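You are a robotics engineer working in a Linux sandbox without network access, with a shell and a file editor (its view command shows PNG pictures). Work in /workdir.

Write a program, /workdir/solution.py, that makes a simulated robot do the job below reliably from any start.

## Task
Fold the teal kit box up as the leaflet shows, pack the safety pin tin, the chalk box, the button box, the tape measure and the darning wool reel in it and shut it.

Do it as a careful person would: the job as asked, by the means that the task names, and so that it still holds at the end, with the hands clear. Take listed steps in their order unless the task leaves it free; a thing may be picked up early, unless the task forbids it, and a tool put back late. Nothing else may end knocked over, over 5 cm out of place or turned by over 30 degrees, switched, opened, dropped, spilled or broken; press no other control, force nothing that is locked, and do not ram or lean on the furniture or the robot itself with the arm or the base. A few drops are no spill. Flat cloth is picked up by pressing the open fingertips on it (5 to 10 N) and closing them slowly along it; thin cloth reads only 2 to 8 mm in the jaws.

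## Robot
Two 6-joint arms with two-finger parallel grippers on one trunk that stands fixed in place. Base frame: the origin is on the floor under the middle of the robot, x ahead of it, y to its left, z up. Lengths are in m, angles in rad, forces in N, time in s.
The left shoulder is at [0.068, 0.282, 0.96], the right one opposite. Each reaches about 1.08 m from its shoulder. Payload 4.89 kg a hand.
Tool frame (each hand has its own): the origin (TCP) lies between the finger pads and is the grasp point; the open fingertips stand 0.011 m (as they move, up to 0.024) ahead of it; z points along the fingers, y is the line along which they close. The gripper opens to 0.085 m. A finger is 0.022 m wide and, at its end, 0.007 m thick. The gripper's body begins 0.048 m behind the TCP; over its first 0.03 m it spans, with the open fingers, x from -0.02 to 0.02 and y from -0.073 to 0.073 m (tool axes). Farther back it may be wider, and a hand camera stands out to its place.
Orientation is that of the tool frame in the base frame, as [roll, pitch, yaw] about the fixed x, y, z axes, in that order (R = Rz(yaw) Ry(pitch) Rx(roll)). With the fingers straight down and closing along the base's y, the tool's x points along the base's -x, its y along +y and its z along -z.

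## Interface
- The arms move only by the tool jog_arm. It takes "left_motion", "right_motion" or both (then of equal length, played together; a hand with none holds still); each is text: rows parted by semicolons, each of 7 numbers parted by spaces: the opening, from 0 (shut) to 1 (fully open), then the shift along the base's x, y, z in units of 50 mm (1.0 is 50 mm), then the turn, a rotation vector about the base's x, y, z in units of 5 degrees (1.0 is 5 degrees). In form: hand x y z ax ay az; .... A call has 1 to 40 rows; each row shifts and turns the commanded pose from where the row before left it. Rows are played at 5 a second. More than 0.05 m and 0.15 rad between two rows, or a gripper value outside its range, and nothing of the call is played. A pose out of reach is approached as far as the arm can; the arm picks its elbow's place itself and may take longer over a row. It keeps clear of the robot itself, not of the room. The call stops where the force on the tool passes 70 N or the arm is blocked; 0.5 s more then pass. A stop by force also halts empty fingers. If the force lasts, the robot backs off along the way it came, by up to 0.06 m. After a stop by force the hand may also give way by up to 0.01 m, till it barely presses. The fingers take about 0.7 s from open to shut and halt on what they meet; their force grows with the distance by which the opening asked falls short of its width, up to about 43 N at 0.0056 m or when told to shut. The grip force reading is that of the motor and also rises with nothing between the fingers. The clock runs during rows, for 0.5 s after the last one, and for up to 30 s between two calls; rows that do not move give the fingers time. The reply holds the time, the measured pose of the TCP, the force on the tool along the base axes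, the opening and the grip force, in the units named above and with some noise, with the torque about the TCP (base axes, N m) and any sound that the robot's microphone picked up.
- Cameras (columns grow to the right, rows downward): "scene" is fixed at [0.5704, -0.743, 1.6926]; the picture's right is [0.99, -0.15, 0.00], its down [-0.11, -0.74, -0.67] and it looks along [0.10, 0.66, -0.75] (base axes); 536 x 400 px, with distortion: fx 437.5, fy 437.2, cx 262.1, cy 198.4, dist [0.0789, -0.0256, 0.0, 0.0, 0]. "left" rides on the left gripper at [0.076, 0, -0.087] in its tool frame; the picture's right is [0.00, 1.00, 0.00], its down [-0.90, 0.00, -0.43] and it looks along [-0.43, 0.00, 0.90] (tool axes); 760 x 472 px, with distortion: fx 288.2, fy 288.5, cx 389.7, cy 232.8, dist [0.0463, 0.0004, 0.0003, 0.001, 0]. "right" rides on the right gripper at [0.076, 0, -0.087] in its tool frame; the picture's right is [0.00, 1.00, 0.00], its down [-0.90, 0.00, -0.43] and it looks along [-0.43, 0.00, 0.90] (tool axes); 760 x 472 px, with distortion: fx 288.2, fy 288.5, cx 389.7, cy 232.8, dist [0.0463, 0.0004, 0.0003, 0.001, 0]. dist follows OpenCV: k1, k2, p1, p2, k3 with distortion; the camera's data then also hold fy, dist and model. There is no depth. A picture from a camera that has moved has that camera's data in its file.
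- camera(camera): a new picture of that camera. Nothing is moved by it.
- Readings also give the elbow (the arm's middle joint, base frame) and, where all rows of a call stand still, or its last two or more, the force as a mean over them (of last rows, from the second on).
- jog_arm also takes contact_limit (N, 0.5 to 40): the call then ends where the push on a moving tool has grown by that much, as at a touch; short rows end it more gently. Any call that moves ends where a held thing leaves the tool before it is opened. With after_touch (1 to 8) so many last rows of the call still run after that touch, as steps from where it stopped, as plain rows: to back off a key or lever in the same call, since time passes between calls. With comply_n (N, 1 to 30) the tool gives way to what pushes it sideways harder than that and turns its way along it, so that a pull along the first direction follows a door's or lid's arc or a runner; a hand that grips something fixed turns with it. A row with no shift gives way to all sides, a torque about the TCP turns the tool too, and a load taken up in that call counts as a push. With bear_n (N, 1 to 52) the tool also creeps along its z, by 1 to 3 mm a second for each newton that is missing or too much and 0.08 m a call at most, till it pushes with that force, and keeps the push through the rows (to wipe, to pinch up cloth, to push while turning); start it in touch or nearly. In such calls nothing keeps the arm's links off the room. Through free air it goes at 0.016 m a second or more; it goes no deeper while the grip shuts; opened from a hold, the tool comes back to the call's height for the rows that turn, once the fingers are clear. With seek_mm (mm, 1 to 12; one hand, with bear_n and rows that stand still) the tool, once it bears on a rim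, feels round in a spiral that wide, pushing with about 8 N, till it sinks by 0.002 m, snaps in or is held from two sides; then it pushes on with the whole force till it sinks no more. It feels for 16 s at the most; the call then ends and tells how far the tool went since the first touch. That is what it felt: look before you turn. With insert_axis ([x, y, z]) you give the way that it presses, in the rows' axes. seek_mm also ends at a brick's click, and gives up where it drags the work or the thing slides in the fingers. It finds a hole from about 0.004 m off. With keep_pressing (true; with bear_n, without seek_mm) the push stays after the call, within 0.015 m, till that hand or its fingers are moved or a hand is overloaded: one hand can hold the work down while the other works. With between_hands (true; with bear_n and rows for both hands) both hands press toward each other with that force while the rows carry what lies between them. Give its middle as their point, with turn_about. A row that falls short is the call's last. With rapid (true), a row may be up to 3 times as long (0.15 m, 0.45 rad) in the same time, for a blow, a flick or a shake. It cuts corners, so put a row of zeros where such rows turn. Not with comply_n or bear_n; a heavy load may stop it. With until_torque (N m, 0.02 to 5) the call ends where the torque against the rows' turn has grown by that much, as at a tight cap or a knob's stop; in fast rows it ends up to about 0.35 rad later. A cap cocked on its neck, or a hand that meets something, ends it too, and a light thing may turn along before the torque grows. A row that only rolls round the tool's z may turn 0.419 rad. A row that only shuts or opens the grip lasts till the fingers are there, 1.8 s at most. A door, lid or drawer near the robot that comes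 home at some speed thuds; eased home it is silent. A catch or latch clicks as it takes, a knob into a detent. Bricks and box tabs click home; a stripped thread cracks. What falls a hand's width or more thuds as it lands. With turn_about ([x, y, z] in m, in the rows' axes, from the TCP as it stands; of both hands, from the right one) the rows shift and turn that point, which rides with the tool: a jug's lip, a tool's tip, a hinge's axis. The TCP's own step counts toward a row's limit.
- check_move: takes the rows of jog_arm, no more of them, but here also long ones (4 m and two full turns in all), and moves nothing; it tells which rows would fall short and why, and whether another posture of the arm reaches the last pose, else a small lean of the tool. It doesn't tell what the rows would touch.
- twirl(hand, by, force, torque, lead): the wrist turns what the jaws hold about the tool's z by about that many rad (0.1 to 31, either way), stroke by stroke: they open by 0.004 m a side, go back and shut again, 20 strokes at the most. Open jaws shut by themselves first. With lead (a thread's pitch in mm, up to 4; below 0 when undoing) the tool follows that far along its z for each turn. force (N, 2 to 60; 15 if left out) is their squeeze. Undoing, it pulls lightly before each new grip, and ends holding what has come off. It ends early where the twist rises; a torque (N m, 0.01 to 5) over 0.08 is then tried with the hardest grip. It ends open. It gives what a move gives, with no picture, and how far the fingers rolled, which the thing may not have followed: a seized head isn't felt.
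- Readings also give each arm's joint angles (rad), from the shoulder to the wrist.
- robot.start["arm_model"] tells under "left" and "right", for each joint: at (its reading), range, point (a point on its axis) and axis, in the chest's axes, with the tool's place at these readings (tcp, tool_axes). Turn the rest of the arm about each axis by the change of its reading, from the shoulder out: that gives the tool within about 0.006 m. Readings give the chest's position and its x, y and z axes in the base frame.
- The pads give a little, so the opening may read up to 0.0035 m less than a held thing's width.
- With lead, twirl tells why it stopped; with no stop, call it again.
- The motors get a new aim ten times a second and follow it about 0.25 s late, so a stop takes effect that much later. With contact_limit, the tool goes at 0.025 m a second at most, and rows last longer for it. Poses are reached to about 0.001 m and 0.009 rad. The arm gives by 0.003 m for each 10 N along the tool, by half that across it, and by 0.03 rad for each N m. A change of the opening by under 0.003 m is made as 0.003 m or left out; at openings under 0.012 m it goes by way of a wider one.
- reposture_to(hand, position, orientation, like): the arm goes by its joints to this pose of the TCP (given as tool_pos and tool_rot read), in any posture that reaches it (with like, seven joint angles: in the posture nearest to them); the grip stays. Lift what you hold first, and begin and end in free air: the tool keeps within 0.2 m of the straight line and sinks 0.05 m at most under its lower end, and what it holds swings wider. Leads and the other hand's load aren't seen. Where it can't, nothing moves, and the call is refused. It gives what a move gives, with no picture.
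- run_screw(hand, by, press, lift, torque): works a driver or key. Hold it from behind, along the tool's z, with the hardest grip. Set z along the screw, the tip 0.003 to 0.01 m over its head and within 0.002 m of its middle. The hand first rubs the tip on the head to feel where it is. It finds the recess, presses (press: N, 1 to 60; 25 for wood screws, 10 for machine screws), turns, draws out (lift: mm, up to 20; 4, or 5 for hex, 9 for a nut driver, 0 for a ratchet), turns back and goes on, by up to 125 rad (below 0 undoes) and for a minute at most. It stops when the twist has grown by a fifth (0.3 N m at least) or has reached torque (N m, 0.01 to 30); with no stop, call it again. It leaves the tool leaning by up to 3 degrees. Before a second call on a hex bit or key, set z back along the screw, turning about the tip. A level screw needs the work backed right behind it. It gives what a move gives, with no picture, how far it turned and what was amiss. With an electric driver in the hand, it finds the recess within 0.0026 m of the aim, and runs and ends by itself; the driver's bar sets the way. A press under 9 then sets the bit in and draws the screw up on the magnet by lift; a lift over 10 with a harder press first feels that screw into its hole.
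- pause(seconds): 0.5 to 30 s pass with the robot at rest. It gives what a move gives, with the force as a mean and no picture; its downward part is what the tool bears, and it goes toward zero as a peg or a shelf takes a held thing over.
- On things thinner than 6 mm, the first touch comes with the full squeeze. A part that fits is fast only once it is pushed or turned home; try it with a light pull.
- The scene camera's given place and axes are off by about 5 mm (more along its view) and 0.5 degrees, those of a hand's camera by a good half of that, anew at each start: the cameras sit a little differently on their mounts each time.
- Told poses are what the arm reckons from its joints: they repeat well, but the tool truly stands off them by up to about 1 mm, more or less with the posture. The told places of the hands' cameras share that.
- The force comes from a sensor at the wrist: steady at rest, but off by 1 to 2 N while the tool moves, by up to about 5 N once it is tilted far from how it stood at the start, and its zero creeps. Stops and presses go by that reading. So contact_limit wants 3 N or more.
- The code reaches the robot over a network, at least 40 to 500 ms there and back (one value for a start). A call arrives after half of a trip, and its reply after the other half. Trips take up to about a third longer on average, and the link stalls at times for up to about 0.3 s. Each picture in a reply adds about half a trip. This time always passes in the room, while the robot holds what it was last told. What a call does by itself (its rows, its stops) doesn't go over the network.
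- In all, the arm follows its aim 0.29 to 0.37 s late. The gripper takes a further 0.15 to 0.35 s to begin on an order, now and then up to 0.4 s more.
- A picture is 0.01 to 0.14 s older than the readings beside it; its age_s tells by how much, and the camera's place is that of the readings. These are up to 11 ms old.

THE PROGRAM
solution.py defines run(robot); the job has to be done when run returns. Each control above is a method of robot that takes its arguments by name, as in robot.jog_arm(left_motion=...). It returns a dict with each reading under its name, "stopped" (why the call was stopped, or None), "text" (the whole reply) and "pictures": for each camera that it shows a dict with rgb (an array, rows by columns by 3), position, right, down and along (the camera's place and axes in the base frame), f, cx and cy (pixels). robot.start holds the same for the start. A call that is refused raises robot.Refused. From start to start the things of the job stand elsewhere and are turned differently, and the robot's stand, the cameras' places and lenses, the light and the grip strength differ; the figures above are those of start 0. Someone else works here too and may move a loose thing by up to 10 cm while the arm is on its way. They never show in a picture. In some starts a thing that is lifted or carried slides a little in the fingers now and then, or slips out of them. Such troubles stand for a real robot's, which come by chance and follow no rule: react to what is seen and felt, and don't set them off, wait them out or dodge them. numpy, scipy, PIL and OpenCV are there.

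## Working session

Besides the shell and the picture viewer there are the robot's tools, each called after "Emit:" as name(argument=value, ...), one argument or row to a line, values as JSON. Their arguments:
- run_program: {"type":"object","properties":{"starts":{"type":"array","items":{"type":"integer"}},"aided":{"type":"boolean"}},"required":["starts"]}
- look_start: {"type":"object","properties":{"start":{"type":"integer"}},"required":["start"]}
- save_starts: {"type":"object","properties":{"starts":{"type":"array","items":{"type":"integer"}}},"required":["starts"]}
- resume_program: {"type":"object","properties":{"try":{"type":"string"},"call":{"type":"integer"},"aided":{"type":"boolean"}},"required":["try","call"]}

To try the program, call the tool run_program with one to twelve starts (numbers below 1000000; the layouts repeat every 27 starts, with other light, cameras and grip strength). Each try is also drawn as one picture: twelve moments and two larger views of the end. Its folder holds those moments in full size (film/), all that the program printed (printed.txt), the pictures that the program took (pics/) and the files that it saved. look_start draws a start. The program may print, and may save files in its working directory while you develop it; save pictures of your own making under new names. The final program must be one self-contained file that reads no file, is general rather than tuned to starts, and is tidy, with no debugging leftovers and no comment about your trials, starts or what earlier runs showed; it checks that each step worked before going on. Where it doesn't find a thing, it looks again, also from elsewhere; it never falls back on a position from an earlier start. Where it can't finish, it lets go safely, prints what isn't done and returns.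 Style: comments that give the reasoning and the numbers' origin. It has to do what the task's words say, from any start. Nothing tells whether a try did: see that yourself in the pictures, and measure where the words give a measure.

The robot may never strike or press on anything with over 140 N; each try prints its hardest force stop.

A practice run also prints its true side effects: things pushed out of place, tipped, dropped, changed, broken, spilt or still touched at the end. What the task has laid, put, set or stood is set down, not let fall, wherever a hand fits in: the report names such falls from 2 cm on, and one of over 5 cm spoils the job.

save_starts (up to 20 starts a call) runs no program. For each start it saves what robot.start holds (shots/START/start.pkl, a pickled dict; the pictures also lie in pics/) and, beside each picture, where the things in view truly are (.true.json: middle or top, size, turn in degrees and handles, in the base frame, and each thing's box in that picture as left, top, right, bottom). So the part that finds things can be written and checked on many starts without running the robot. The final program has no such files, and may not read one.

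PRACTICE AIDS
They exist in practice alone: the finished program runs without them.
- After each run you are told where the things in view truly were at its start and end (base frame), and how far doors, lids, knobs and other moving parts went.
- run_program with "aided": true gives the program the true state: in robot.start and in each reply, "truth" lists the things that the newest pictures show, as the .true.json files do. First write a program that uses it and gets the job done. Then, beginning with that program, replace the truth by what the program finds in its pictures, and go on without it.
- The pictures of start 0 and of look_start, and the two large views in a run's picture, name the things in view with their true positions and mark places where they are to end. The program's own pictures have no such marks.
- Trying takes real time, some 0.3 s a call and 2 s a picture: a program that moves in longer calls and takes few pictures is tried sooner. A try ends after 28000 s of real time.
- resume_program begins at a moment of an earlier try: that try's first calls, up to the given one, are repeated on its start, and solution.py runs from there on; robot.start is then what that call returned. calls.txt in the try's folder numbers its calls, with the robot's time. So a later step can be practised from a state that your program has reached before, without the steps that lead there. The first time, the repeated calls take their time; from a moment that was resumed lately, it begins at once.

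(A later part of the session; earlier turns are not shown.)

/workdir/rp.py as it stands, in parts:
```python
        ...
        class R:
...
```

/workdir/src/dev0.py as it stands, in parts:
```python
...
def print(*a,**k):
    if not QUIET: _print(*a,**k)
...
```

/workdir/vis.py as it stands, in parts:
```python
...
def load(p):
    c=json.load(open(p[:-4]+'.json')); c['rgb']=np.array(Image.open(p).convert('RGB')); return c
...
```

Emit:
run_program(
  starts=[29,0,2,22],
  aided=true,
)

```text
start 29: the program ran to its end; ended at 626 s after 312 calls; force stops 0; side effects: none; picture: runs/044_start29/film.png
truly, at the start (base frame, m): teal kit box middle [0.765, 0.132, 0.91], turned 180.0 degrees; safety pin tin middle [0.765, 0.425, 0.918], turned -86.0 degrees; teal kit box inside top [0.765, 0.13, 0.912], turned 180.0 degrees; chalk box middle [0.68, 0.425, 0.917], turned -93.0 degrees; button box middle [0.72, -0.305, 0.918], turned -85.0 degrees; tape measure middle [0.85, 0.425, 0.918], turned -90.0 degrees; darning wool reel middle [0.82, -0.305, 0.919], turned -90.0 degrees; teal kit box right front ear middle [0.652, 0.244, 0.91], turned to -0.0 degrees (shut 90.0, open 0.0); teal kit box inner wall middle [0.765, 0.304, 0.91], turned to -0.0 degrees (shut 90.0, open 0.0); teal kit box wall top middle [0.765, 0.275, 0.91], turned to -0.0 degrees (shut 90.0, open 0.0); teal kit box front wall middle [0.765, 0.245, 0.91], turned to -0.0 degrees (shut 90.0, open 0.0); teal kit box right side middle [0.652, 0.132, 0.91], turned to -0.0 degrees (shut 90.0, open 0.0); teal kit box left front ear middle [0.878, 0.244, 0.91], turned to -0.0 degrees (shut 90.0, open 0.0)
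truly, at the end (base frame, m): teal kit box middle [0.726, 0.136, 0.91], turned -180.0 degrees; teal kit box wall top middle [0.725, 0.219, 0.963], turned to 93.0 degrees (shut 90.0, open 0.0); teal kit box front wall middle [0.725, 0.223, 0.937], turned to 89.5 degrees (shut 90.0, open 0.0); teal kit box lid flap middle [0.725, 0.211, 0.941], turned to 87.2 degrees (shut 90.0, open 0.0); teal kit box right front ear middle [0.668, 0.219, 0.937], turned to 89.6 degrees (shut 90.0, open 0.0); teal kit box inner wall middle [0.725, 0.216, 0.937], turned to 86.2 degrees (shut 90.0, open 0.0); teal kit box back wall middle [0.726, 0.048, 0.937], turned to 87.6 degrees (shut 90.0, open 0.0); teal kit box lid middle [0.726, 0.129, 0.963], turned to 92.6 degrees (shut 90.0, open 0.0); teal kit box right back ear middle [0.669, 0.052, 0.937], turned to 89.5 degrees (shut 90.0, open 0.0); teal kit box right lid wing middle [0.643, 0.132, 0.943], turned to 88.0 degrees (shut 90.0, open 0.0); teal kit box right side middle [0.639, 0.135, 0.937], turned to 89.6 degrees (shut 90.0, open 0.0); teal kit box left side middle [0.813, 0.136, 0.937], turned to 89.6 degrees (shut 90.0, open 0.0); black project board middle [0.767, 0.06, 0.904], turned -90.0 degrees; leaflet middle [1.068, 0.09, 1.037], turned -94.0 degrees; clothes brush middle [0.96, 0.56, 0.918], turned -176.0 degrees
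truly, parts that move: teal kit box right front ear turns from 90 (shut) to 0 (open) degrees: -0 at the start, -49.9 to 146.4 on the way, 89.6 at the end; teal kit box inner wall turns from 90 (shut) to 0 (open) degrees: -0 at the start, -0 to 109.8 on the way, 86.2 at the end; teal kit box wall top turns from 90 (shut) to 0 (open) degrees: -0 at the start, -0 to 96.1 on the way, 93 at the end; teal kit box front wall turns from 90 (shut) to 0 (open) degrees: -0 at the start, -0 to 90.6 on the way, 89.5 at the end; teal kit box right side turns from 90 (shut) to 0 (open) degrees: -0 at the start, -0 to 152.4 on the way, 89.6 at the end; teal kit box left front ear turns from 90 (shut) to 0 (open) degrees: -0 at the start, -48.9 to 146.7 on the way, 89.6 at the end; teal kit box lid turns from 90 (shut) to 0 (open) degrees: 0 at the start, -0.2 to 92.6 on the way, 92.6 at the end; teal kit box right lid wing turns from 90 (shut) to 0 (open) degrees: 0 at the start, 0 to 146 on the way, 88 at the end
c32 t71 397/409 (720,132,0.2) err(-0.1,-0.1,0.2) fs 88/? ffe -22/-22 fbe -22/-22
c44 t105 391/483 (722,132,0.5) err(0.0,0.1,-0.5) ns 87/? nfe -24/-23 nbe -23/-23
c57 t145 401/418 (723,132,0.6) err(-0.5,-0.6,-0.4) fs 88/? ns 85/? nbe 82/83 fbe 83/84
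c69 t185 363/437 (723,132,0.8) err(-0.4,-0.7,-0.2) fs 88/? ns 86/? ffe 84/84 nfe 84/85
== call 69 ears
c89 t237 355/391 (722,132,0.6) err(-1.0,-0.8,-0.4) fw 91/90
clicks 2
c120 t316 371/440 (724,132,0.5) err(-0.6,-0.9,-0.5) f 59/? fw 87/? nw 85/85
c132 t357 296/374 (726,132,0.3) err(0.0,-0.6,0.3) bw 38/? l -0/-0 f 58/58
== call 132 open
c142 l safet [ 44 293   7] m3 t0 e[ 0  0 -2]
c163 l safet [ 1 45  9] m4 t0 e[ 2  1 -2]
c169 l chalk [-41 294   9] m1 t0 e[0 0 1]
c212 l chalk [-2 -6 11] m2 t0 e[0 0 1]
c219 r butto [  -6 -442    9] m2 t0 e[ 0 -2  0]
c241 l butto [  1 -53  12] m3 t0 e[1 0 0]
c247 l tape  [125 290   9] m2 t0 e[-1  0  0]
c268 l tape  [48 -4 12] m3 t0 e[-1  1  0]
c275 r darni [  94 -442   10] m2 t0 e[ 0 -1  0]
c297 l darni [-48  -4  13] m7 t0 e[2 1 0]
== call 300 packed
== call 312 end

start 0: the program ran to its end; ended at 589 s after 323 calls; force stops 1, the hardest at 70 N; side effects: none; picture: runs/044_start0/film.png
truly, at the start (base frame, m): teal kit box middle [0.715, 0.031, 0.91], turned 180.0 degrees; safety pin tin middle [0.715, 0.325, 0.918], turned -86.0 degrees; teal kit box inside top [0.715, 0.03, 0.912], turned 180.0 degrees; chalk box middle [0.63, 0.325, 0.917], turned -93.0 degrees; button box middle [0.67, -0.405, 0.918], turned -85.0 degrees; tape measure middle [0.8, 0.325, 0.918], turned -90.0 degrees; darning wool reel middle [0.77, -0.405, 0.919], turned -90.0 degrees; teal kit box right lid wing middle [0.612, -0.193, 0.91], turned to 0.0 degrees (shut 90.0, open 0.0); teal kit box right back ear middle [0.602, -0.081, 0.91], turned to 0.0 degrees (shut 90.0, open 0.0); teal kit box lid middle [0.715, -0.19, 0.91], turned to 0.0 degrees (shut 90.0, open 0.0); teal kit box back wall middle [0.715, -0.082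, 0.91], turned to -0.0 degrees (shut 90.0, open 0.0); teal kit box right side middle [0.602, 0.031, 0.91], turned to -0.0 degrees (shut 90.0, open 0.0); teal kit box right front ear middle [0.602, 0.144, 0.91], turned to -0.0 degrees (shut 90.0, open 0.0); black project board middle [0.715, -0.04, 0.904], turned -90.0 degrees; teal kit box lid flap middle [0.715, -0.293, 0.91], turned to 0.0 degrees (shut 90.0, open 0.0); teal kit box inner wall middle [0.715, 0.204, 0.91], turned to -0.0 degrees (shut 90.0, open 0.0)
truly, at the end (base frame, m): teal kit box middle [0.674, 0.031, 0.91], turned 179.0 degrees; teal kit box wall top middle [0.675, 0.115, 0.964], turned to 85.5 degrees (shut 90.0, open 0.0); teal kit box lid flap middle [0.675, 0.107, 0.942], turned to 86.9 degrees (shut 90.0, open 0.0); teal kit box front wall middle [0.675, 0.118, 0.937], turned to 89.5 degrees (shut 90.0, open 0.0); teal kit box right front ear middle [0.618, 0.116, 0.937], turned to 89.6 degrees (shut 90.0, open 0.0); teal kit box inner wall middle [0.675, 0.112, 0.938], turned to 95.0 degrees (shut 90.0, open 0.0); teal kit box back wall middle [0.673, -0.056, 0.937], turned to 88.2 degrees (shut 90.0, open 0.0); teal kit box right back ear middle [0.615, -0.051, 0.937], turned to 89.5 degrees (shut 90.0, open 0.0); teal kit box lid middle [0.674, 0.025, 0.964], turned to 91.7 degrees (shut 90.0, open 0.0); teal kit box right lid wing middle [0.591, 0.03, 0.943], turned to 87.9 degrees (shut 90.0, open 0.0); teal kit box right side middle [0.587, 0.033, 0.937], turned to 89.3 degrees (shut 90.0, open 0.0); teal kit box left lid wing middle [0.757, 0.027, 0.943], turned to 87.9 degrees (shut 90.0, open 0.0); teal kit box left side middle [0.761, 0.03, 0.937], turned to 89.3 degrees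 (shut 90.0, open 0.0); black project board middle [0.717, -0.04, 0.904], turned -90.0 degrees; leaflet middle [1.014, -0.013, 1.037], turned -81.0 degrees; clothes brush middle [0.91, 0.46, 0.918], turned -176.0 degrees
truly, parts that move: teal kit box right lid wing turns from 90 (shut) to 0 (open) degrees: 0 at the start, 0 to 145.4 on the way, 87.9 at the end; teal kit box right back ear turns from 90 (shut) to 0 (open) degrees: 0 at the start, -50 to 145.5 on the way, 89.5 at the end; teal kit box lid turns from 90 (shut) to 0 (open) degrees: 0 at the start, -3.5 to 91.7 on the way, 91.7 at the end; teal kit box back wall turns from 90 (shut) to 0 (open) degrees: -0 at the start, -0 to 90.5 on the way, 88.2 at the end; teal kit box right side turns from 90 (shut) to 0 (open) degrees: -0 at the start, -0 to 152.6 on the way, 89.3 at the end; teal kit box right front ear turns from 90 (shut) to 0 (open) degrees: -0 at the start, -50.1 to 147.4 on the way, 89.6 at the end; teal kit box lid flap turns from 90 (shut) to 0 (open) degrees: 0 at the start, 0 to 105.3 on the way, 86.9 at the end; teal kit box inner wall turns from 90 (shut) to 0 (open) degrees: -0 at the start, -0 to 120.4 on the way, 95 at the end
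c32 t62 432/442 (668,30,0.2) err(-0.8,-0.5,0.2) fs 88/? ffe -23/-23 fbe -23/-23
c44 t93 399/457 (670,30,0.4) err(-1.1,-0.8,0.4) ns 86/? nfe -23/-22 nbe -22/-22
c56 t130 419/488 (670,30,0.3) err(-0.9,-0.7,0.3) fs 88/? ns 91/? nbe 79/83 fbe 82/83
c68 t167 373/408 (670,30,0.6) err(-1.7,-0.8,-0.4) fs 89/? ns 85/? ffe 84/85 nfe 84/85
== call 68 ears
c88 t217 331/445 (669,29,0.1) err(-1.8,-0.6,0.1) fw 91/90
clicks 2
c120 t290 329/453 (671,29,0.2) err(-1.0,-0.8,0.2) f 58/? fw 85/? nw 84/84
c131 t319 277/396 (672,29,-0.4) err(-0.8,-1.1,-0.4) bw 13/? l -2/? f 57/57
c143 t358 295/392 (673,29,-0.9) err(-1.2,-1.3,0.1) bw 38/? l -1/? f 57/57
== call 143 open
c153 l safet [ 39 297   7] m2 t0 e[-1 -1 -2]
c174 l safet [ 0 45 10] m5 t0 e[-1 -1 -2]
c180 l chalk [-46 296   9] m1 t0 e[-1 -1  1]
c222 l chalk [-3 -5 12] m1 t0 e[-1  0  1]
c229 r butto [   4 -434    9] m2 t0 e[-1 -1  0]
c251 l butto [  0 -53  12] m3 t0 e[-1  0  0]
c257 l tape  [124 298   9] m2 t0 e[-2 -1  0]
c279 l tape  [46 -7 12] m3 t0 e[-2 -1  0]
c286 r darni [ 106 -436   10] m2 t0 e[-2 -2  0]
c308 l darni [-50  -4  13] m3 t0 e[ 0 -1  0]
== call 311 packed
== call 323 end

start 2: the program ran to its end; ended at 594 s after 338 calls; force stops 0; side effects: none; picture: runs/044_start2/film.png
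truly, at the start (base frame, m): teal kit box middle [0.765, 0.132, 0.91], turned 180.0 degrees; safety pin tin middle [0.765, 0.425, 0.918], turned -86.0 degrees; teal kit box inside top [0.765, 0.13, 0.912], turned 180.0 degrees; chalk box middle [0.68, 0.425, 0.917], turned -93.0 degrees; button box middle [0.72, -0.305, 0.918], turned -85.0 degrees; tape measure middle [0.85, 0.425, 0.918], turned -90.0 degrees; darning wool reel middle [0.82, -0.305, 0.919], turned -90.0 degrees; teal kit box right lid wing middle [0.662, -0.093, 0.91], turned to 0.0 degrees (shut 90.0, open 0.0); teal kit box right back ear middle [0.652, 0.019, 0.91], turned to 0.0 degrees (shut 90.0, open 0.0); teal kit box lid flap middle [0.765, -0.193, 0.91], turned to 0.0 degrees (shut 90.0, open 0.0); teal kit box lid middle [0.765, -0.09, 0.91], turned to 0.0 degrees (shut 90.0, open 0.0); teal kit box right front ear middle [0.652, 0.244, 0.91], turned to -0.0 degrees (shut 90.0, open 0.0); teal kit box right side middle [0.652, 0.132, 0.91], turned to -0.0 degrees (shut 90.0, open 0.0); teal kit box back wall middle [0.765, 0.018, 0.91], turned to -0.0 degrees (shut 90.0, open 0.0); black project board middle [0.765, 0.06, 0.904], turned -90.0 degrees; teal kit box wall top middle [0.765, 0.275, 0.91], turned to -0.0 degrees (shut 90.0, open 0.0)
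truly, at the end (base frame, m): teal kit box middle [0.728, 0.137, 0.91], turned -180.0 degrees; teal kit box wall top middle [0.728, 0.22, 0.964], turned to 83.4 degrees (shut 90.0, open 0.0); teal kit box lid flap middle [0.728, 0.214, 0.942], turned to 89.3 degrees (shut 90.0, open 0.0); teal kit box front wall middle [0.728, 0.224, 0.937], turned to 89.6 degrees (shut 90.0, open 0.0); teal kit box inner wall middle [0.728, 0.217, 0.938], turned to 97.0 degrees (shut 90.0, open 0.0); teal kit box right front ear middle [0.67, 0.22, 0.937], turned to 89.6 degrees (shut 90.0, open 0.0); teal kit box lid middle [0.728, 0.132, 0.964], turned to 89.7 degrees (shut 90.0, open 0.0); teal kit box back wall middle [0.729, 0.05, 0.937], turned to 90.2 degrees (shut 90.0, open 0.0); teal kit box right back ear middle [0.671, 0.053, 0.937], turned to 89.8 degrees (shut 90.0, open 0.0); teal kit box right lid wing middle [0.646, 0.135, 0.943], turned to 87.9 degrees (shut 90.0, open 0.0); teal kit box right side middle [0.642, 0.136, 0.937], turned to 89.2 degrees (shut 90.0, open 0.0); teal kit box left lid wing middle [0.811, 0.136, 0.943], turned to 87.9 degrees (shut 90.0, open 0.0); teal kit box left side middle [0.815, 0.137, 0.937], turned to 89.2 degrees (shut 90.0, open 0.0); black project board middle [0.767, 0.06, 0.904], turned -90.0 degrees; leaflet middle [1.068, 0.09, 1.037], turned -94.0 degrees; clothes brush middle [0.96, 0.56, 0.918], turned -176.0 degrees
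truly, parts that move: teal kit box right lid wing turns from 90 (shut) to 0 (open) degrees: 0 at the start, 0 to 146.4 on the way, 87.9 at the end; teal kit box right back ear turns from 90 (shut) to 0 (open) degrees: 0 at the start, -52.4 to 144.8 on the way, 89.8 at the end; teal kit box lid flap turns from 90 (shut) to 0 (open) degrees: 0 at the start, 0 to 106.8 on the way, 89.3 at the end; teal kit box lid turns from 90 (shut) to 0 (open) degrees: 0 at the start, -0.2 to 89.7 on the way, 89.7 at the end; teal kit box right front ear turns from 90 (shut) to 0 (open) degrees: -0 at the start, -52.5 to 145.8 on the way, 89.6 at the end; teal kit box right side turns from 90 (shut) to 0 (open) degrees: -0 at the start, -0 to 153.2 on the way, 89.2 at the end; teal kit box back wall turns from 90 (shut) to 0 (open) degrees: -0 at the start, -0 to 90.5 on the way, 90.2 at the end; teal kit box wall top turns from 90 (shut) to 0 (open) degrees: -0 at the start, -0 to 97.2 on the way, 83.4 at the end
c32 t63 385/392 (723,131,0.5) err(1.2,-0.7,0.5) fs 86/? ffe -15/-14 fbe -15/-14
c44 t94 382/440 (725,131,0.8) err(0.9,-0.8,-0.2) ns 87/? nfe -25/-24 nbe -24/-24
c56 t131 354/445 (725,131,0.8) err(1.4,-0.9,-0.2) fs 86/? ns 87/? nbe 82/83 fbe 82/82
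c68 t170 329/395 (727,131,0.5) err(0.8,-0.9,0.5) fs 86/? ns 85/? ffe 84/85 nfe 83/84
== call 68 ears
c93 t228 331/375 (726,133,0.2) err(1.5,-1.0,0.2) fw 90/90
clicks 2
c125 t302 335/448 (728,133,0.3) err(1.1,-1.0,0.3) f 57/? fw 83/? nw 89/84
c137 t340 296/369 (730,133,0.2) err(1.6,-0.7,0.2) bw 38/? l -1/? f 57/57
== call 137 open
c147 l safet [ 40 292   7] m3 t0 e[ 1  0 -1]
SLIP c157 stopped in row 8 (left hand): the held t
c168 l safet [ 29 225   7] m2 t0 e[ 2  0 -1]
c189 l safet [ 2 45  9] m5 t0 e[ 2  0 -2]
c195 l chalk [-45 293   9] m1 t0 e[1 0 1]
c238 l chalk [-1 -6 12] m2 t0 e[1 1 1]
c245 r butto [  -6 -443    9] m1 t0 e[ 1 -2  1]
c267 l butto [  2 -55  12] m3 t0 e[1 0 0]
c273 l tape  [121 290   9] m2 t0 e[1 0 1]
c294 l tape  [49 -4 12] m2 t0 e[0 0 1]
c301 r darni [  94 -442   10] m2 t0 e[ 1 -2  1]
c323 l darni [-50  -4  13] m4 t0 e[2 0 1]
== call 326 packed
== call 338 end

start 22: the program ran to its end; ended at 647 s after 313 calls; force stops 0; side effects: none; picture: runs/044_start22/film.png
truly, at the start (base frame, m): teal kit box middle [0.815, 0.082, 0.91], turned 180.0 degrees; safety pin tin middle [0.815, 0.375, 0.918], turned -86.0 degrees; teal kit box inside top [0.815, 0.08, 0.912], turned 180.0 degrees; chalk box middle [0.73, 0.375, 0.917], turned -93.0 degrees; button box middle [0.77, -0.355, 0.918], turned -85.0 degrees; tape measure middle [0.9, 0.375, 0.918], turned -90.0 degrees; darning wool reel middle [0.87, -0.355, 0.919], turned -90.0 degrees; teal kit box right lid wing middle [0.712, -0.143, 0.91], turned to 0.0 degrees (shut 90.0, open 0.0); teal kit box right back ear middle [0.702, -0.031, 0.91], turned to 0.0 degrees (shut 90.0, open 0.0); teal kit box right front ear middle [0.702, 0.194, 0.91], turned to -0.0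 degrees (shut 90.0, open 0.0); teal kit box right side middle [0.702, 0.082, 0.91], turned to -0.0 degrees (shut 90.0, open 0.0)
truly, at the end (base frame, m): teal kit box middle [0.775, 0.081, 0.91], turned -180.0 degrees; teal kit box wall top middle [0.775, 0.164, 0.964], turned to 85.2 degrees (shut 90.0, open 0.0); teal kit box lid flap middle [0.775, 0.157, 0.942], turned to 86.9 degrees (shut 90.0, open 0.0); teal kit box front wall middle [0.775, 0.168, 0.937], turned to 89.5 degrees (shut 90.0, open 0.0); teal kit box right front ear middle [0.718, 0.164, 0.937], turned to 89.6 degrees (shut 90.0, open 0.0); teal kit box inner wall middle [0.775, 0.161, 0.938], turned to 95.2 degrees (shut 90.0, open 0.0); teal kit box back wall middle [0.775, -0.006, 0.937], turned to 88.2 degrees (shut 90.0, open 0.0); teal kit box lid middle [0.775, 0.074, 0.964], turned to 91.7 degrees (shut 90.0, open 0.0); teal kit box right back ear middle [0.718, -0.003, 0.937], turned to 89.5 degrees (shut 90.0, open 0.0); teal kit box right lid wing middle [0.693, 0.078, 0.943], turned to 87.9 degrees (shut 90.0, open 0.0); teal kit box right side middle [0.688, 0.081, 0.937], turned to 89.3 degrees (shut 90.0, open 0.0); teal kit box left lid wing middle [0.858, 0.078, 0.943], turned to 87.9 degrees (shut 90.0, open 0.0); teal kit box left side middle [0.862, 0.081, 0.937], turned to 89.3 degrees (shut 90.0, open 0.0); black project board middle [0.816, 0.01, 0.904], turned -90.0 degrees; leaflet middle [1.113, 0.031, 1.037], turned -82.0 degrees; clothes brush middle [1.01, 0.51, 0.918], turned -176.0 degrees
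truly, parts that move: teal kit box right lid wing turns from 90 (shut) to 0 (open) degrees: 0 at the start, 0 to 146.4 on the way, 87.9 at the end; teal kit box right back ear turns from 90 (shut) to 0 (open) degrees: 0 at the start, -48.4 to 145.7 on the way, 89.5 at the end; teal kit box right front ear turns from 90 (shut) to 0 (open) degrees: -0 at the start, -48.4 to 146.7 on the way, 89.6 at the end; teal kit box right side turns from 90 (shut) to 0 (open) degrees: -0 at the start, -0.1 to 152 on the way, 89.3 at the end; teal kit box lid turns from 90 (shut) to 0 (open) degrees: 0 at the start, -0.3 to 91.7 on the way, 91.7 at the end; teal kit box front wall turns from 90 (shut) to 0 (open) degrees: -0 at the start, -0 to 90.5 on the way, 89.5 at the end; teal kit box wall top turns from 90 (shut) to 0 (open) degrees: -0 at the start, -0 to 85.4 on the way, 85.2 at the end; teal kit box inner wall turns from 90 (shut) to 0 (open) degrees: -0 at the start, -0 to 120 on the way, 95.2 at the end
c32 t71 385/396 (771,80,0.1) err(0.2,-1.1,0.1) fs 87/? ffe -15/-15 fbe -15/-15
c44 t106 367/470 (773,80,0.4) err(-0.3,-1.3,-0.6) ns 87/? nfe -23/-22 nbe -22/-22
c56 t147 378/413 (773,80,0.3) err(-0.1,-1.1,-0.7) fs 87/? ns 86/? nbe 81/82 fbe 82/83
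c69 t189 337/399 (773,80,0.5) err(0.1,-1.1,-0.5) fs 88/? ns 85/? ffe 85/86 nfe 83/84
== call 69 ears
c89 t244 297/441 (773,79,0.3) err(-0.4,-1.0,0.3) fw 91/90
clicks 2
c120 t324 286/450 (774,78,0.3) err(-0.1,-1.7,0.3) f 59/? fw 86/? nw 90/85
c132 t367 275/357 (776,78,0.0) err(0.9,-1.1,0.0) bw 38/? l -1/-0 f 59/59
== call 132 open
c142 l safet [ 29 243   7] m3 t0 e[ 1 -1 -1]
c163 l safet [ 1 45  8] m4 t0 e[ 1 -1 -2]
c169 l chalk [-42 298   9] m1 t0 e[1 0 2]
c211 l chalk [-2 -6 12] m2 t0 e[1 0 2]
c218 r butto [  -4 -435    9] m2 t0 e[ 1 -1  1]
c240 l butto [  1 -54  12] m3 t0 e[1 0 1]
c246 l tape  [128 297   9] m2 t0 e[ 1 -1  1]
c269 l tape  [47 -5 12] m4 t0 e[-1  0  1]
c276 r darni [  96 -437   10] m2 t0 e[ 0 -2  1]
c298 l darni [-50  -3  13] m4 t0 e[ 1 -1  1]
== call 301 packed
== call 313 end
```

```bash
cd /workdir; cat lg.py; python3 lg.py 044_start0 119 136 | cut -c1-330
```

```text
import pickle,sys,numpy as np
np.set_printoptions(precision=0,suppress=True,linewidth=170)
L=pickle.load(open(f'/workdir/runs/{sys.argv[1]}/log.pkl','rb')); lo=int(sys.argv[2]); hi=int(sys.argv[3])
cmd={h:np.array(L[0][2][h+'_tool_pos'],float) for h in ('left','right')}
f=lambda a:'('+','.join('%.0f'%x for x in a)+')'
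for i,(n,k,r) in enumerate(L):
    if n!='jog_arm': continue
    s=''
    for h in cmd:
        if h+'_motion' in k:
            rows=np.array([[float(x) for x in w.split()] for w in k[h+'_motion'].split(';')]); cmd[h]=cmd[h]+rows[:,1:4].sum(0)*.05
            s+=' %s%d g%.0f/%.1f %.0fN'%(h[0].upper(),len(rows),rows[-1,0]*85,r[h+'_width']*1000,r[h+'_finger_force'])
        else: s+=' '+h[0]
        e=np.array(r[h+'_tool_pos'])-cmd[h]; F=np.array(r[h+'_contact_force'])
        if r['stopped'] or (np.linalg.norm(F)<1.5 and np.linalg.norm(e)>.003): cmd[h]=cmd[h]+e; e=e*0
        s+=' e%s F%s'%(f(e*1000),f(F))
    ex=[l[:90] for l in r['text'].split('\n') if not l.startswith(('left_','right_','chest','time')) and 'joints allow' not in l]
    if lo<=i<=hi: print(i,'t%.0f'%r['time'],s,ex or '')
121 t296  L10 g0/0.0 34N e(-1,-1,6) F(-1,1,11) r e(1,-1,1) F(0,0,0) 
122 t300  l e(-1,-1,6) F(-2,1,12) R16 g30/29.6 0N e(2,-1,1) F(-0,0,-1) 
123 t302  l e(-1,-1,6) F(-2,0,11) R1 g0/3.1 37N e(2,-1,1) F(2,1,-1) 
124 t307  l e(-1,-1,6) F(-0,-1,12) R19 g30/30.0 0N e(1,-1,1) F(0,0,0) 
125 t308  l e(-1,-1,6) F(-0,-1,12) R3 g30/30.0 0N e(1,-2,1) F(-0,0,-0) 
126 t312  l e(-0,-0,0) F(1,0,0) R40 g0/10.1 1N e(0,-0,-0) F(-1,2,0) ['stops so far: 1, the hardest at 70 N', 'stopped in row 18 (right hand): the force on the tool passed its limit at 70 N (the readin']
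127 t313  l e(0,0,-0) F(1,1,-0) R1 g20/19.5 0N e(0,-1,1) F(-0,1,2) ['stops so far: 1, the hardest at 70 N']
128 t315  L5 g0/0.0 34N e(-0,-0,-1) F(0,0,-3) R5 g20/19.9 0N e(-0,-1,-1) F(0,1,-2) ['stops so far: 1, the hardest at 70 N']
129 t319  L11 g0/0.0 34N e(0,-0,-1) F(0,-0,-0) R11 g0/0.0 32N e(0,-1,-1) F(0,0,0) ['stops so far: 1, the hardest at 70 N']
132 t327  L10 g0/0.0 34N e(0,-1,5) F(-1,2,11) r e(-0,-1,-1) F(1,-0,0) ['stops so far: 1, the hardest at 70 N']
133 t331  l e(0,-1,5) F(-1,2,10) R16 g30/30.4 0N e(-1,-1,-0) F(0,0,-1) ['stops so far: 1, the hardest at 70 N']
134 t332  l e(0,-1,5) F(-1,2,11) R1 g0/2.7 38N e(0,-1,-0) F(2,1,-0) ['stops so far: 1, the hardest at 70 N']
135 t337  l e(1,-1,5) F(-0,1,11) R19 g30/30.0 0N e(-0,-1,-0) F(0,0,0) ['stops so far: 1, the hardest at 70 N']
136 t338  l e(1,-1,5) F(-0,1,11) R3 g30/30.0 0N e(-0,-1,-0) F(0,0,-0) ['stops so far: 1, the hardest at 70 N']
```

View /workdir/runs/044_start0/film.png

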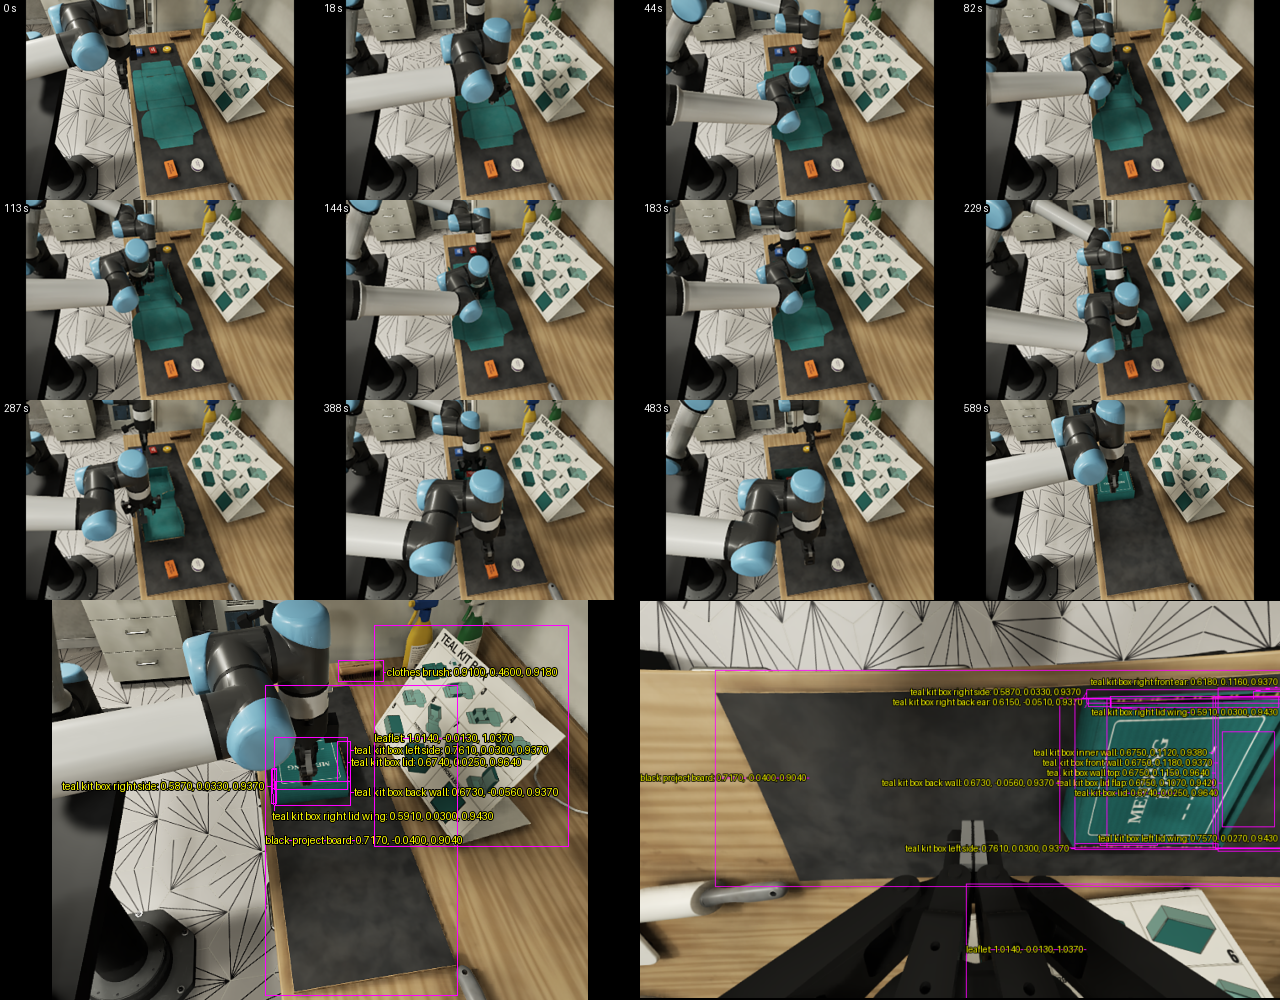

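```bash
cd /workdir; cat rp.py; python3 - <<'E'
import pickle,numpy as np
from scipy.spatial.transform import Rotation as R
np.set_printoptions(precision=1,suppress=True,linewidth=170)
L=pickle.load(open('runs/044_start0/log.pkl','rb'))
print(L[126][2]['text'])
for c in (126,138):
  print(c)
  p=np.array(L[c-1][2]['right_tool_pos']); Rm=R.from_euler('xyz',L[c-1][2]['right_tool_rot'])
  rows=np.array([[float(x) for x in w.split()] for w in L[c][1]['right_motion'].split(';')])
  for i,r in enumerate(rows[:24]):
    p=p+r[1:4]*.05; Rm=R.from_rotvec(r[4:]*5,degrees=True)*Rm
    if c==126: print(i+1,(p+Rm.as_matrix()[:,2]*.023-[.671,.029,.909])*1000,Rm.as_matrix()[:,2]*10,r[0]*85)
for c in (124,125,126,135,136,137):
  print(c,[(t['name'][13:],t['now']) for t in L[c][2].get('truth',[]) if 'now' in t and ('lid' in t['name'] or 'back wall' in t['name'])])
E
```

```text
"""replay(run, n): the job object of that run just before call n+1; views rebuilt with the current source."""
import pickle,glob,os,sys
def replay(run,n):
    cache='/workdir/v/rp_%s_%d.pkl'%(run,n)
    L=pickle.load(open('/workdir/runs/%s/log.pkl'%run,'rb'))
    if not os.path.exists(cache):
        G={}; exec(open('/workdir/runs/%s/solution.py'%run).read(),G)
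        class Stop(BaseException): pass
        class R:
            start=L[0][2]; Refused=KeyError
            def __getattr__(s,k):
                def f(**kw): raise Stop
                return f
        jobs=[]; init=G['Station'].__init__
        def ini(s,r): init(s,r); jobs.append(s)
        G['Station'].__init__=ini
        try: G['dev'](G['Tape'](R(),run,n))
        except Stop: pass
        j=jobs[0]
        pickle.dump(dict(errors=j.errors,box=(j.box.origin,j.box.yaw,j.box.angles),lies={i.name:(l.middle,l.axes) for i,l in getattr(j,'lies',{}).items()}),open(cache,'wb'))
    return L,pickle.load(open(cache,'rb'))
exec(''.join(open(f).read() for f in sorted(glob.glob('/workdir/src/[a-c]*_*.py'))))
np.set_printoptions(precision=1,suppress=True,linewidth=170)
def vw(L,S,i):
    c=L[i][1]['camera']; return View(c,L[i][2]['pictures'][c],S['errors'][c])
def tr(L,i,name):
    return next((t for t in L[i][2].get('truth',[]) if t['name']==name),None)
time: 312.1
left_tool_pos: [0.6709, 0.0164, 0.9353]
left_tool_rot: [-2.789, 0.002, -3.14]
left_contact_force: [1.3, 0.3, 0.1]
left_ft_torque: [-0.23, 0.16, -0.04]
left_width: 0.0
left_finger_force: 33.7
left_joint angles: [0.288, 0.553, 0.0, 1.466, 2.126, 1.234, 0.307]
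left_elbow: [0.272, 0.3502, 1.322]
right_tool_pos: [0.6726, -0.3152, 0.9485]
right_tool_rot: [2.098, 0.0, -3.137]
right_contact_force: [-0.7, 2.0, 0.4]
right_ft_torque: [-0.02, -0.04, -0.06]
right_width: 0.0101
right_finger_force: 0.8
right_joint angles: [-0.386, 0.478, 0.0, 1.667, 1.564, 0.646, -0.686]
right_elbow: [0.244, -0.4869, 1.3369]
right joints allow a turn about the tool's z of: [3.665, -2.269]
chest position: [-0.0001, 0.0004, 0.96]
chest axes: [[1.0, 0.0, 0.0001], [0.0, 1.0, -0.0001], [-0.0001, 0.0001, 1.0]]
stops so far: 1, the hardest at 70 N
stopped in row 18 (right hand): the force on the tool passed its limit at 70 N (the readings are from after the stop); the commanded pose is now the measured one
126
1 [ -75.5 -222.4  154.9] [-0.5  1.5 -9.9] 27.69215
2 [ -69.1 -231.2  152.3] [-1.   2.1 -9.7] 25.384400000000003
3 [ -62.8 -240.   149.6] [-1.4  2.8 -9.5] 23.07665
4 [ -56.4 -248.8  146.8] [-1.7  3.5 -9.2] 20.7689
5 [ -50.1 -257.6  144.1] [-1.9  4.2 -8.9] 18.46115
6 [ -43.7 -266.4  141.3] [-2.   4.9 -8.5] 16.15425
7 [ -37.4 -275.2  138.5] [-2.   5.6 -8. ] 13.846499999999999
8 [ -31.1 -284.   135.6] [-1.9  6.2 -7.6] 11.53875
9 [ -24.8 -292.8  132.8] [-1.7  6.9 -7.1] 9.231
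10 [ -18.5 -301.6  129.9] [-1.4  7.4 -6.6] 6.9232499999999995
11 [ -12.1 -310.3  127.1] [-1.   7.9 -6. ] 4.6155
12 [  -5.8 -319.   124.2] [-0.6  8.3 -5.5] 2.30775
13 [   0.5 -327.7  121.3] [-0.   8.7 -5. ] 0.0
14 [   0.5 -327.7   88. ] [-0.   8.7 -5. ] 0.0
15 [   0.5 -327.7   54.6] [-0.   8.7 -5. ] 0.0
16 [   0.5 -327.7   21.3] [-0.   8.7 -5. ] 0.0
17 [   0.5 -317.7   21.3] [-0.   8.7 -5. ] 0.0
18 [   0.4 -307.7   21.3] [-0.   8.7 -5. ] 0.0
19 [   0.4 -297.7   21.3] [-0.   8.7 -5. ] 0.0
20 [   0.4 -287.7   21.3] [-0.   8.7 -5. ] 0.0
21 [   0.4 -283.    35.9] [-0.   8.7 -5. ] 0.0
22 [   0.4 -278.2   50.6] [-0.   8.7 -5. ] 0.0
23 [   0.3 -271.3   66.7] [-0.   8.7 -5. ] 0.0
24 [   0.3 -264.4   82.9] [-0.   8.7 -5. ] 0.0
138
124 [('right lid wing', 83.7), ('back wall', 12.3)]
125 [('back wall', 12.3)]
126 [('lid flap', 57.3)]
135 [('right lid wing', 83.7), ('back wall', 13.7)]
136 [('back wall', 13.7)]
137 [('lid', 8.0), ('back wall', 87.4), ('right lid wing', 83.7)]
```

```bash
cd /workdir; python3 - <<'E'
import pickle,numpy as np,glob
np.set_printoptions(precision=0,suppress=True,linewidth=170)
for run in ('044_start22','043_start22','043_start1','044_start2','044_start0','044_start29','043_start15'):
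  L=pickle.load(open('runs/%s/log.pkl'%run,'rb')); last={}; print(run); tm=0; grips=0
  for i,(n,k,r) in enumerate(L):
    tm=r.get('time',tm)
    if n not in('camera','start'): continue
    for t in r.get('truth',[]):
      nm=t['name']
      if 'teal' in nm or 'centre' not in t: continue
      c=np.array(t['centre'])*1000
      if nm in last and np.linalg.norm(c-last[nm][0])>3 and last[nm][2]==0 and 'board' not in nm:
        print('  ',nm,'c%d(t%.0f)->c%d(t%.0f)'%(last[nm][1],last[nm][3],i,tm),last[nm][0],c); last[nm]=(c,i,1,tm)
      elif nm not in last or last[nm][2]==0: last[nm]=(c,i,0,tm)
E
python3 lg.py 044_start0 311 323 | cut -c1-120
```

```text
044_start22
   safety pin tin c136(t377)->c139(t383) [816. 375. 918.] [802. 321. 918.]
   chalk box c198(t443)->c201(t449) [732. 375. 919.] [771.  71. 982.]
   button box c218(t474)->c226(t484) [ 771. -356.  918.] [ 771. -357.  921.]
   tape measure c254(t531)->c257(t538) [902. 374. 919.] [823.  73. 983.]
   darning wool reel c284(t574)->c287(t583) [ 871. -356.  921.] [725.  77. 983.]
043_start22
   safety pin tin c168(t397)->c171(t401) [816. 374. 920.] [815. 306. 983.]
   chalk box c351(t562)->c354(t568) [732. 375. 919.] [775.  74. 981.]
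   button box c379(t603)->c382(t610) [ 771. -356.  918.] [778.  26. 981.]
   tape measure c407(t649)->c410(t656) [901. 374. 920.] [823.  69. 983.]
   darning wool reel c436(t692)->c439(t700) [ 871. -356.  921.] [726.  73. 985.]
043_start1
   safety pin tin c216(t429)->c219(t432) [765. 274. 920.] [762. 207. 983.]
   chalk box c354(t549)->c360(t560) [681. 275. 919.] [691. 201. 917.]
   button box c416(t615)->c424(t624) [ 721. -455.  918.] [ 722. -455.  921.]
   tape measure c453(t671)->c456(t677) [851. 274. 920.] [773. -31. 982.]
   darning wool reel c482(t711)->c485(t720) [ 821. -456.  921.] [675. -26. 985.]
044_start2
   safety pin tin c147(t356)->c155(t363) [767. 425. 918.] [766. 425. 921.]
   chalk box c224(t419)->c227(t424) [683. 425. 919.] [727. 125. 981.]
   button box c245(t446)->c253(t454) [ 722. -305.  918.] [ 722. -307.  921.]
   tape measure c281(t494)->c284(t500) [852. 425. 919.] [779. 131. 983.]
   darning wool reel c309(t529)->c312(t537) [ 822. -307.  921.] [679. 132. 984.]
044_start0
   safety pin tin c161(t382)->c164(t386) [717. 323. 920.] [674.  73. 985.]
   chalk box c209(t417)->c212(t422) [631. 325. 919.] [670.  22. 982.]
   button box c229(t443)->c237(t451) [ 671. -406.  918.] [ 672. -406.  921.]
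   tape measure c265(t491)->c268(t496) [802. 323. 920.] [722.  21. 982.]
   darning wool reel c294(t525)->c297(t533) [ 771. -407.  921.] [623.  29. 983.]
044_start29
   safety pin tin c150(t384)->c153(t389) [767. 424. 920.] [724. 176. 986.]
   chalk box c198(t429)->c201(t434) [682. 425. 919.] [722. 124. 982.]
   button box c227(t470)->c230(t478) [ 721. -307.  920.] [727.  82. 984.]
   tape measure c255(t516)->c258(t522) [851. 424. 920.] [775. 131. 983.]
   darning wool reel c283(t555)->c286(t563) [ 822. -306.  921.] [677. 131. 984.]
043_start15
   safety pin tin c171(t361)->c174(t364) [711. 340. 920.] [708. 276. 983.]
   chalk box c325(t472)->c354(t484) [627. 339. 917.] [626. 339. 920.]
   button box c382(t520)->c385(t527) [ 668. -391.  921.] [677.  -7. 987.]
   tape measure c410(t560)->c413(t566) [797. 341. 920.] [722.  38. 983.]
   darning wool reel c438(t594)->c441(t602) [ 767. -390.  921.] [621.  38. 986.]
311 t558  L14 g85/85.0 0N e(1,0,0) F(0,-0,0) r e(-1,-0,-1) F(0,0,0) ['stops so far: 1, the hardest at 70 N']
312 t562  L17 g0/0.0 34N e(1,0,-0) F(1,2,-2) R17 g85/85.0 0N e(-1,-1,-0) F(-1,0,-2) ['stops so far: 1, the hardest at 70
313 t567  l e(0,1,0) F(2,4,-2) R22 g85/85.0 1N e(-0,-1,0) F(-1,-3,-0) ['stops so far: 1, the hardest at 70 N']
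314 t568  L2 g0/0.0 34N e(0,-0,-0) F(2,1,-2) r e(-0,-1,-0) F(-1,-2,-0) ['stops so far: 1, the hardest at 70 N']
315 t572  L14 g0/0.0 33N e(1,0,0) F(0,2,-0) r e(-0,-1,-0) F(-1,-1,-0) ['stops so far: 1, the hardest at 70 N']
316 t574  L7 g0/0.0 33N e(0,0,-0) F(0,2,-0) R7 g85/86.2 2N e(-1,-2,1) F(1,-1,3) ['stops so far: 1, the hardest at 70 N']
317 t577  L14 g0/0.0 33N e(1,0,5) F(-2,1,10) r e(-1,-1,-0) F(-0,-0,-1) ['stops so far: 1, the hardest at 70 N']
319 t583  L8 g0/0.0 33N e(1,0,-0) F(-0,-0,-0) R8 g85/85.0 0N e(-1,-1,-1) F(-1,0,-1) ['stops so far: 1, the hardest at 70
321 t589  L14 g0/0.0 34N e(0,1,1) F(0,0,-0) R14 g0/0.0 35N e(-0,-0,-1) F(-0,0,0) ['stops so far: 1, the hardest at 70 N'
```

```bash
cd /workdir; ls v | head -80; ls pics | head
```

```text
a.png
b.png
c2_fold_043.py
c_job_039.py
c_job_040.py
cal040.pkl
col.py
dev_039.py
m0.png
mean.npy
mean.py
mean2.npy
o.png
o.txt
pack.py
pack1.txt
pack2.txt
pack3.txt
rp_043_start15_446.pkl
t1.py
t2.py
t3.py
t4.py
t5.py
t6.py
t7.py
```

```bash
cd /workdir; cat vis.py | head -40; python3 - <<'E'
import pickle,numpy as np,glob
# pictures that show the leaflet largest
best=[]
for run in ('044_start22','044_start0','044_start2','044_start29'):
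  L=pickle.load(open('runs/%s/log.pkl'%run,'rb'))
  for i,(n,k,r) in enumerate(L):
    if n=='camera':
      for t in r.get('truth',[]):
        if t['name']=='leaflet':
          p=r['pictures'][k['camera']]; d=np.array(t['centre'])-p['position']
          best.append((round(np.linalg.norm(d),3),round(d@p['along']/np.linalg.norm(d),2),run,i,k['camera']))
best.sort(key=lambda b:b[0]/b[1]**2); print(best[:8])
E
ls runs | head -20
```

```text
import numpy as np, cv2, json
from PIL import Image
def load(p):
    c=json.load(open(p[:-4]+'.json')); c['rgb']=np.array(Image.open(p).convert('RGB')); return c
def proj(c,P):
    d=np.asarray(P,float)-np.array(c['position'])
    z=d@np.array(c['along']); x=d@np.array(c['right'])/z; y=d@np.array(c['down'])/z
    k1,k2,p1,p2,k3=c['dist']; r2=x*x+y*y; g=1+k1*r2+k2*r2*r2+k3*r2**3
    return np.stack([c['cx']+c['f']*(x*g+2*p1*x*y+p2*(r2+2*x*x)), c['cy']+c['fy']*(y*g+p1*(r2+2*y*y)+2*p2*x*y)],-1)
def ortho(c,x0,x1,y0,y1,z,res=0.0004):
    # picture: up=+x, left=+y
    X,Y=np.meshgrid(np.arange(x1,x0,-res),np.arange(y1,y0,-res),indexing='ij')
    uv=proj(c,np.stack([X,Y,np.full_like(X,z)],-1)).astype(np.float32)
    return cv2.remap(c['rgb'],uv[...,0],uv[...,1],cv2.INTER_CUBIC)
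def ray(c,u,v):
    K=np.array([[c['f'],0,c['cx']],[0,c['fy'],c['cy']],[0,0,1.]])
    x,y=cv2.undistortPoints(np.array([[[u,v]]],float),K,np.array(c['dist'],float))[0,0]
    return np.array(c['position']),np.array(c['along'])+x*np.array(c['right'])+y*np.array(c['down'])
def onz(c,u,v,z):
    o,d=ray(c,u,v); return o+d*(z-o[2])/d[2]
[]
003_start0
004_start0
005_start0
006_start0
007_start0
008_start0
009_start0
010_start0
011_start0
012_start0
013_start0
014_start0
015_start0
016_start0
017_start0
018_start0
019_start0
020_start0
021_start0
022_start0
```

```bash
cd /workdir; for r in 003 004 005; do ls runs/${r}_start0 runs/${r}_start0/pics | tr '\n' ' '; echo; done; sed -n '/def run/,$p' runs/003_start0/solution.py | head -30
```

```text
runs/003_start0: calls.txt film film.png pics printed.txt solution.py  runs/003_start0/pics: 000_left.json 000_left.png 000_right.json 000_right.png 000_scene.json 000_scene.png 002_right.json 002_right.png 004_right.json 004_right.png 007_right.json 007_right.png 009_right.json 009_right.png 011_right.json 011_right.png 014_right.json 014_right.png 016_right.json 016_right.png 018_right.json 018_right.png 021_right.json 021_right.png 023_right.json 023_right.png 
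runs/004_start0: calls.txt film film.png pics printed.txt solution.py  runs/004_start0/pics: 000_left.json 000_left.png 000_right.json 000_right.png 000_scene.json 000_scene.png 028_scene.json 028_scene.png 029_left.json 029_left.png 031_scene.json 031_scene.png 032_right.json 032_right.png 
runs/005_start0: calls.txt film film.png pics printed.txt solution.py  runs/005_start0/pics: 033_right.json 033_right.png 041_right.json 041_right.png 043_right.json 043_right.png 045_right.json 045_right.png 047_right.json 047_right.png 
def run(robot):
    b=B(robot)
    r=b.move('right',[0.80,0.0,1.15],rv([0,-0.5,0])@DOWN); print(r['text']); print(r.keys(), r['pictures'].keys())
    r=robot.camera(camera='right'); print(r['text']); print(r.keys())
    for p in [[0.92,-0.04,1.12],[0.92,-0.12,1.08],[0.91,0.04,1.08],[0.88,-0.04,1.03]]:
        r=b.move('right',p,rv([0,-0.5,0])@DOWN); print(r['text'])
        robot.camera(camera='right')
    for p in [[0.715,-0.2,1.02],[0.715,-0.05,1.0],[0.715,0.13,1.0],[0.65,0.13,0.96],[0.80,0.13,0.96]]:
        r=b.move('right',p,DOWN); print(r['text'])
        robot.camera(camera='right')
```

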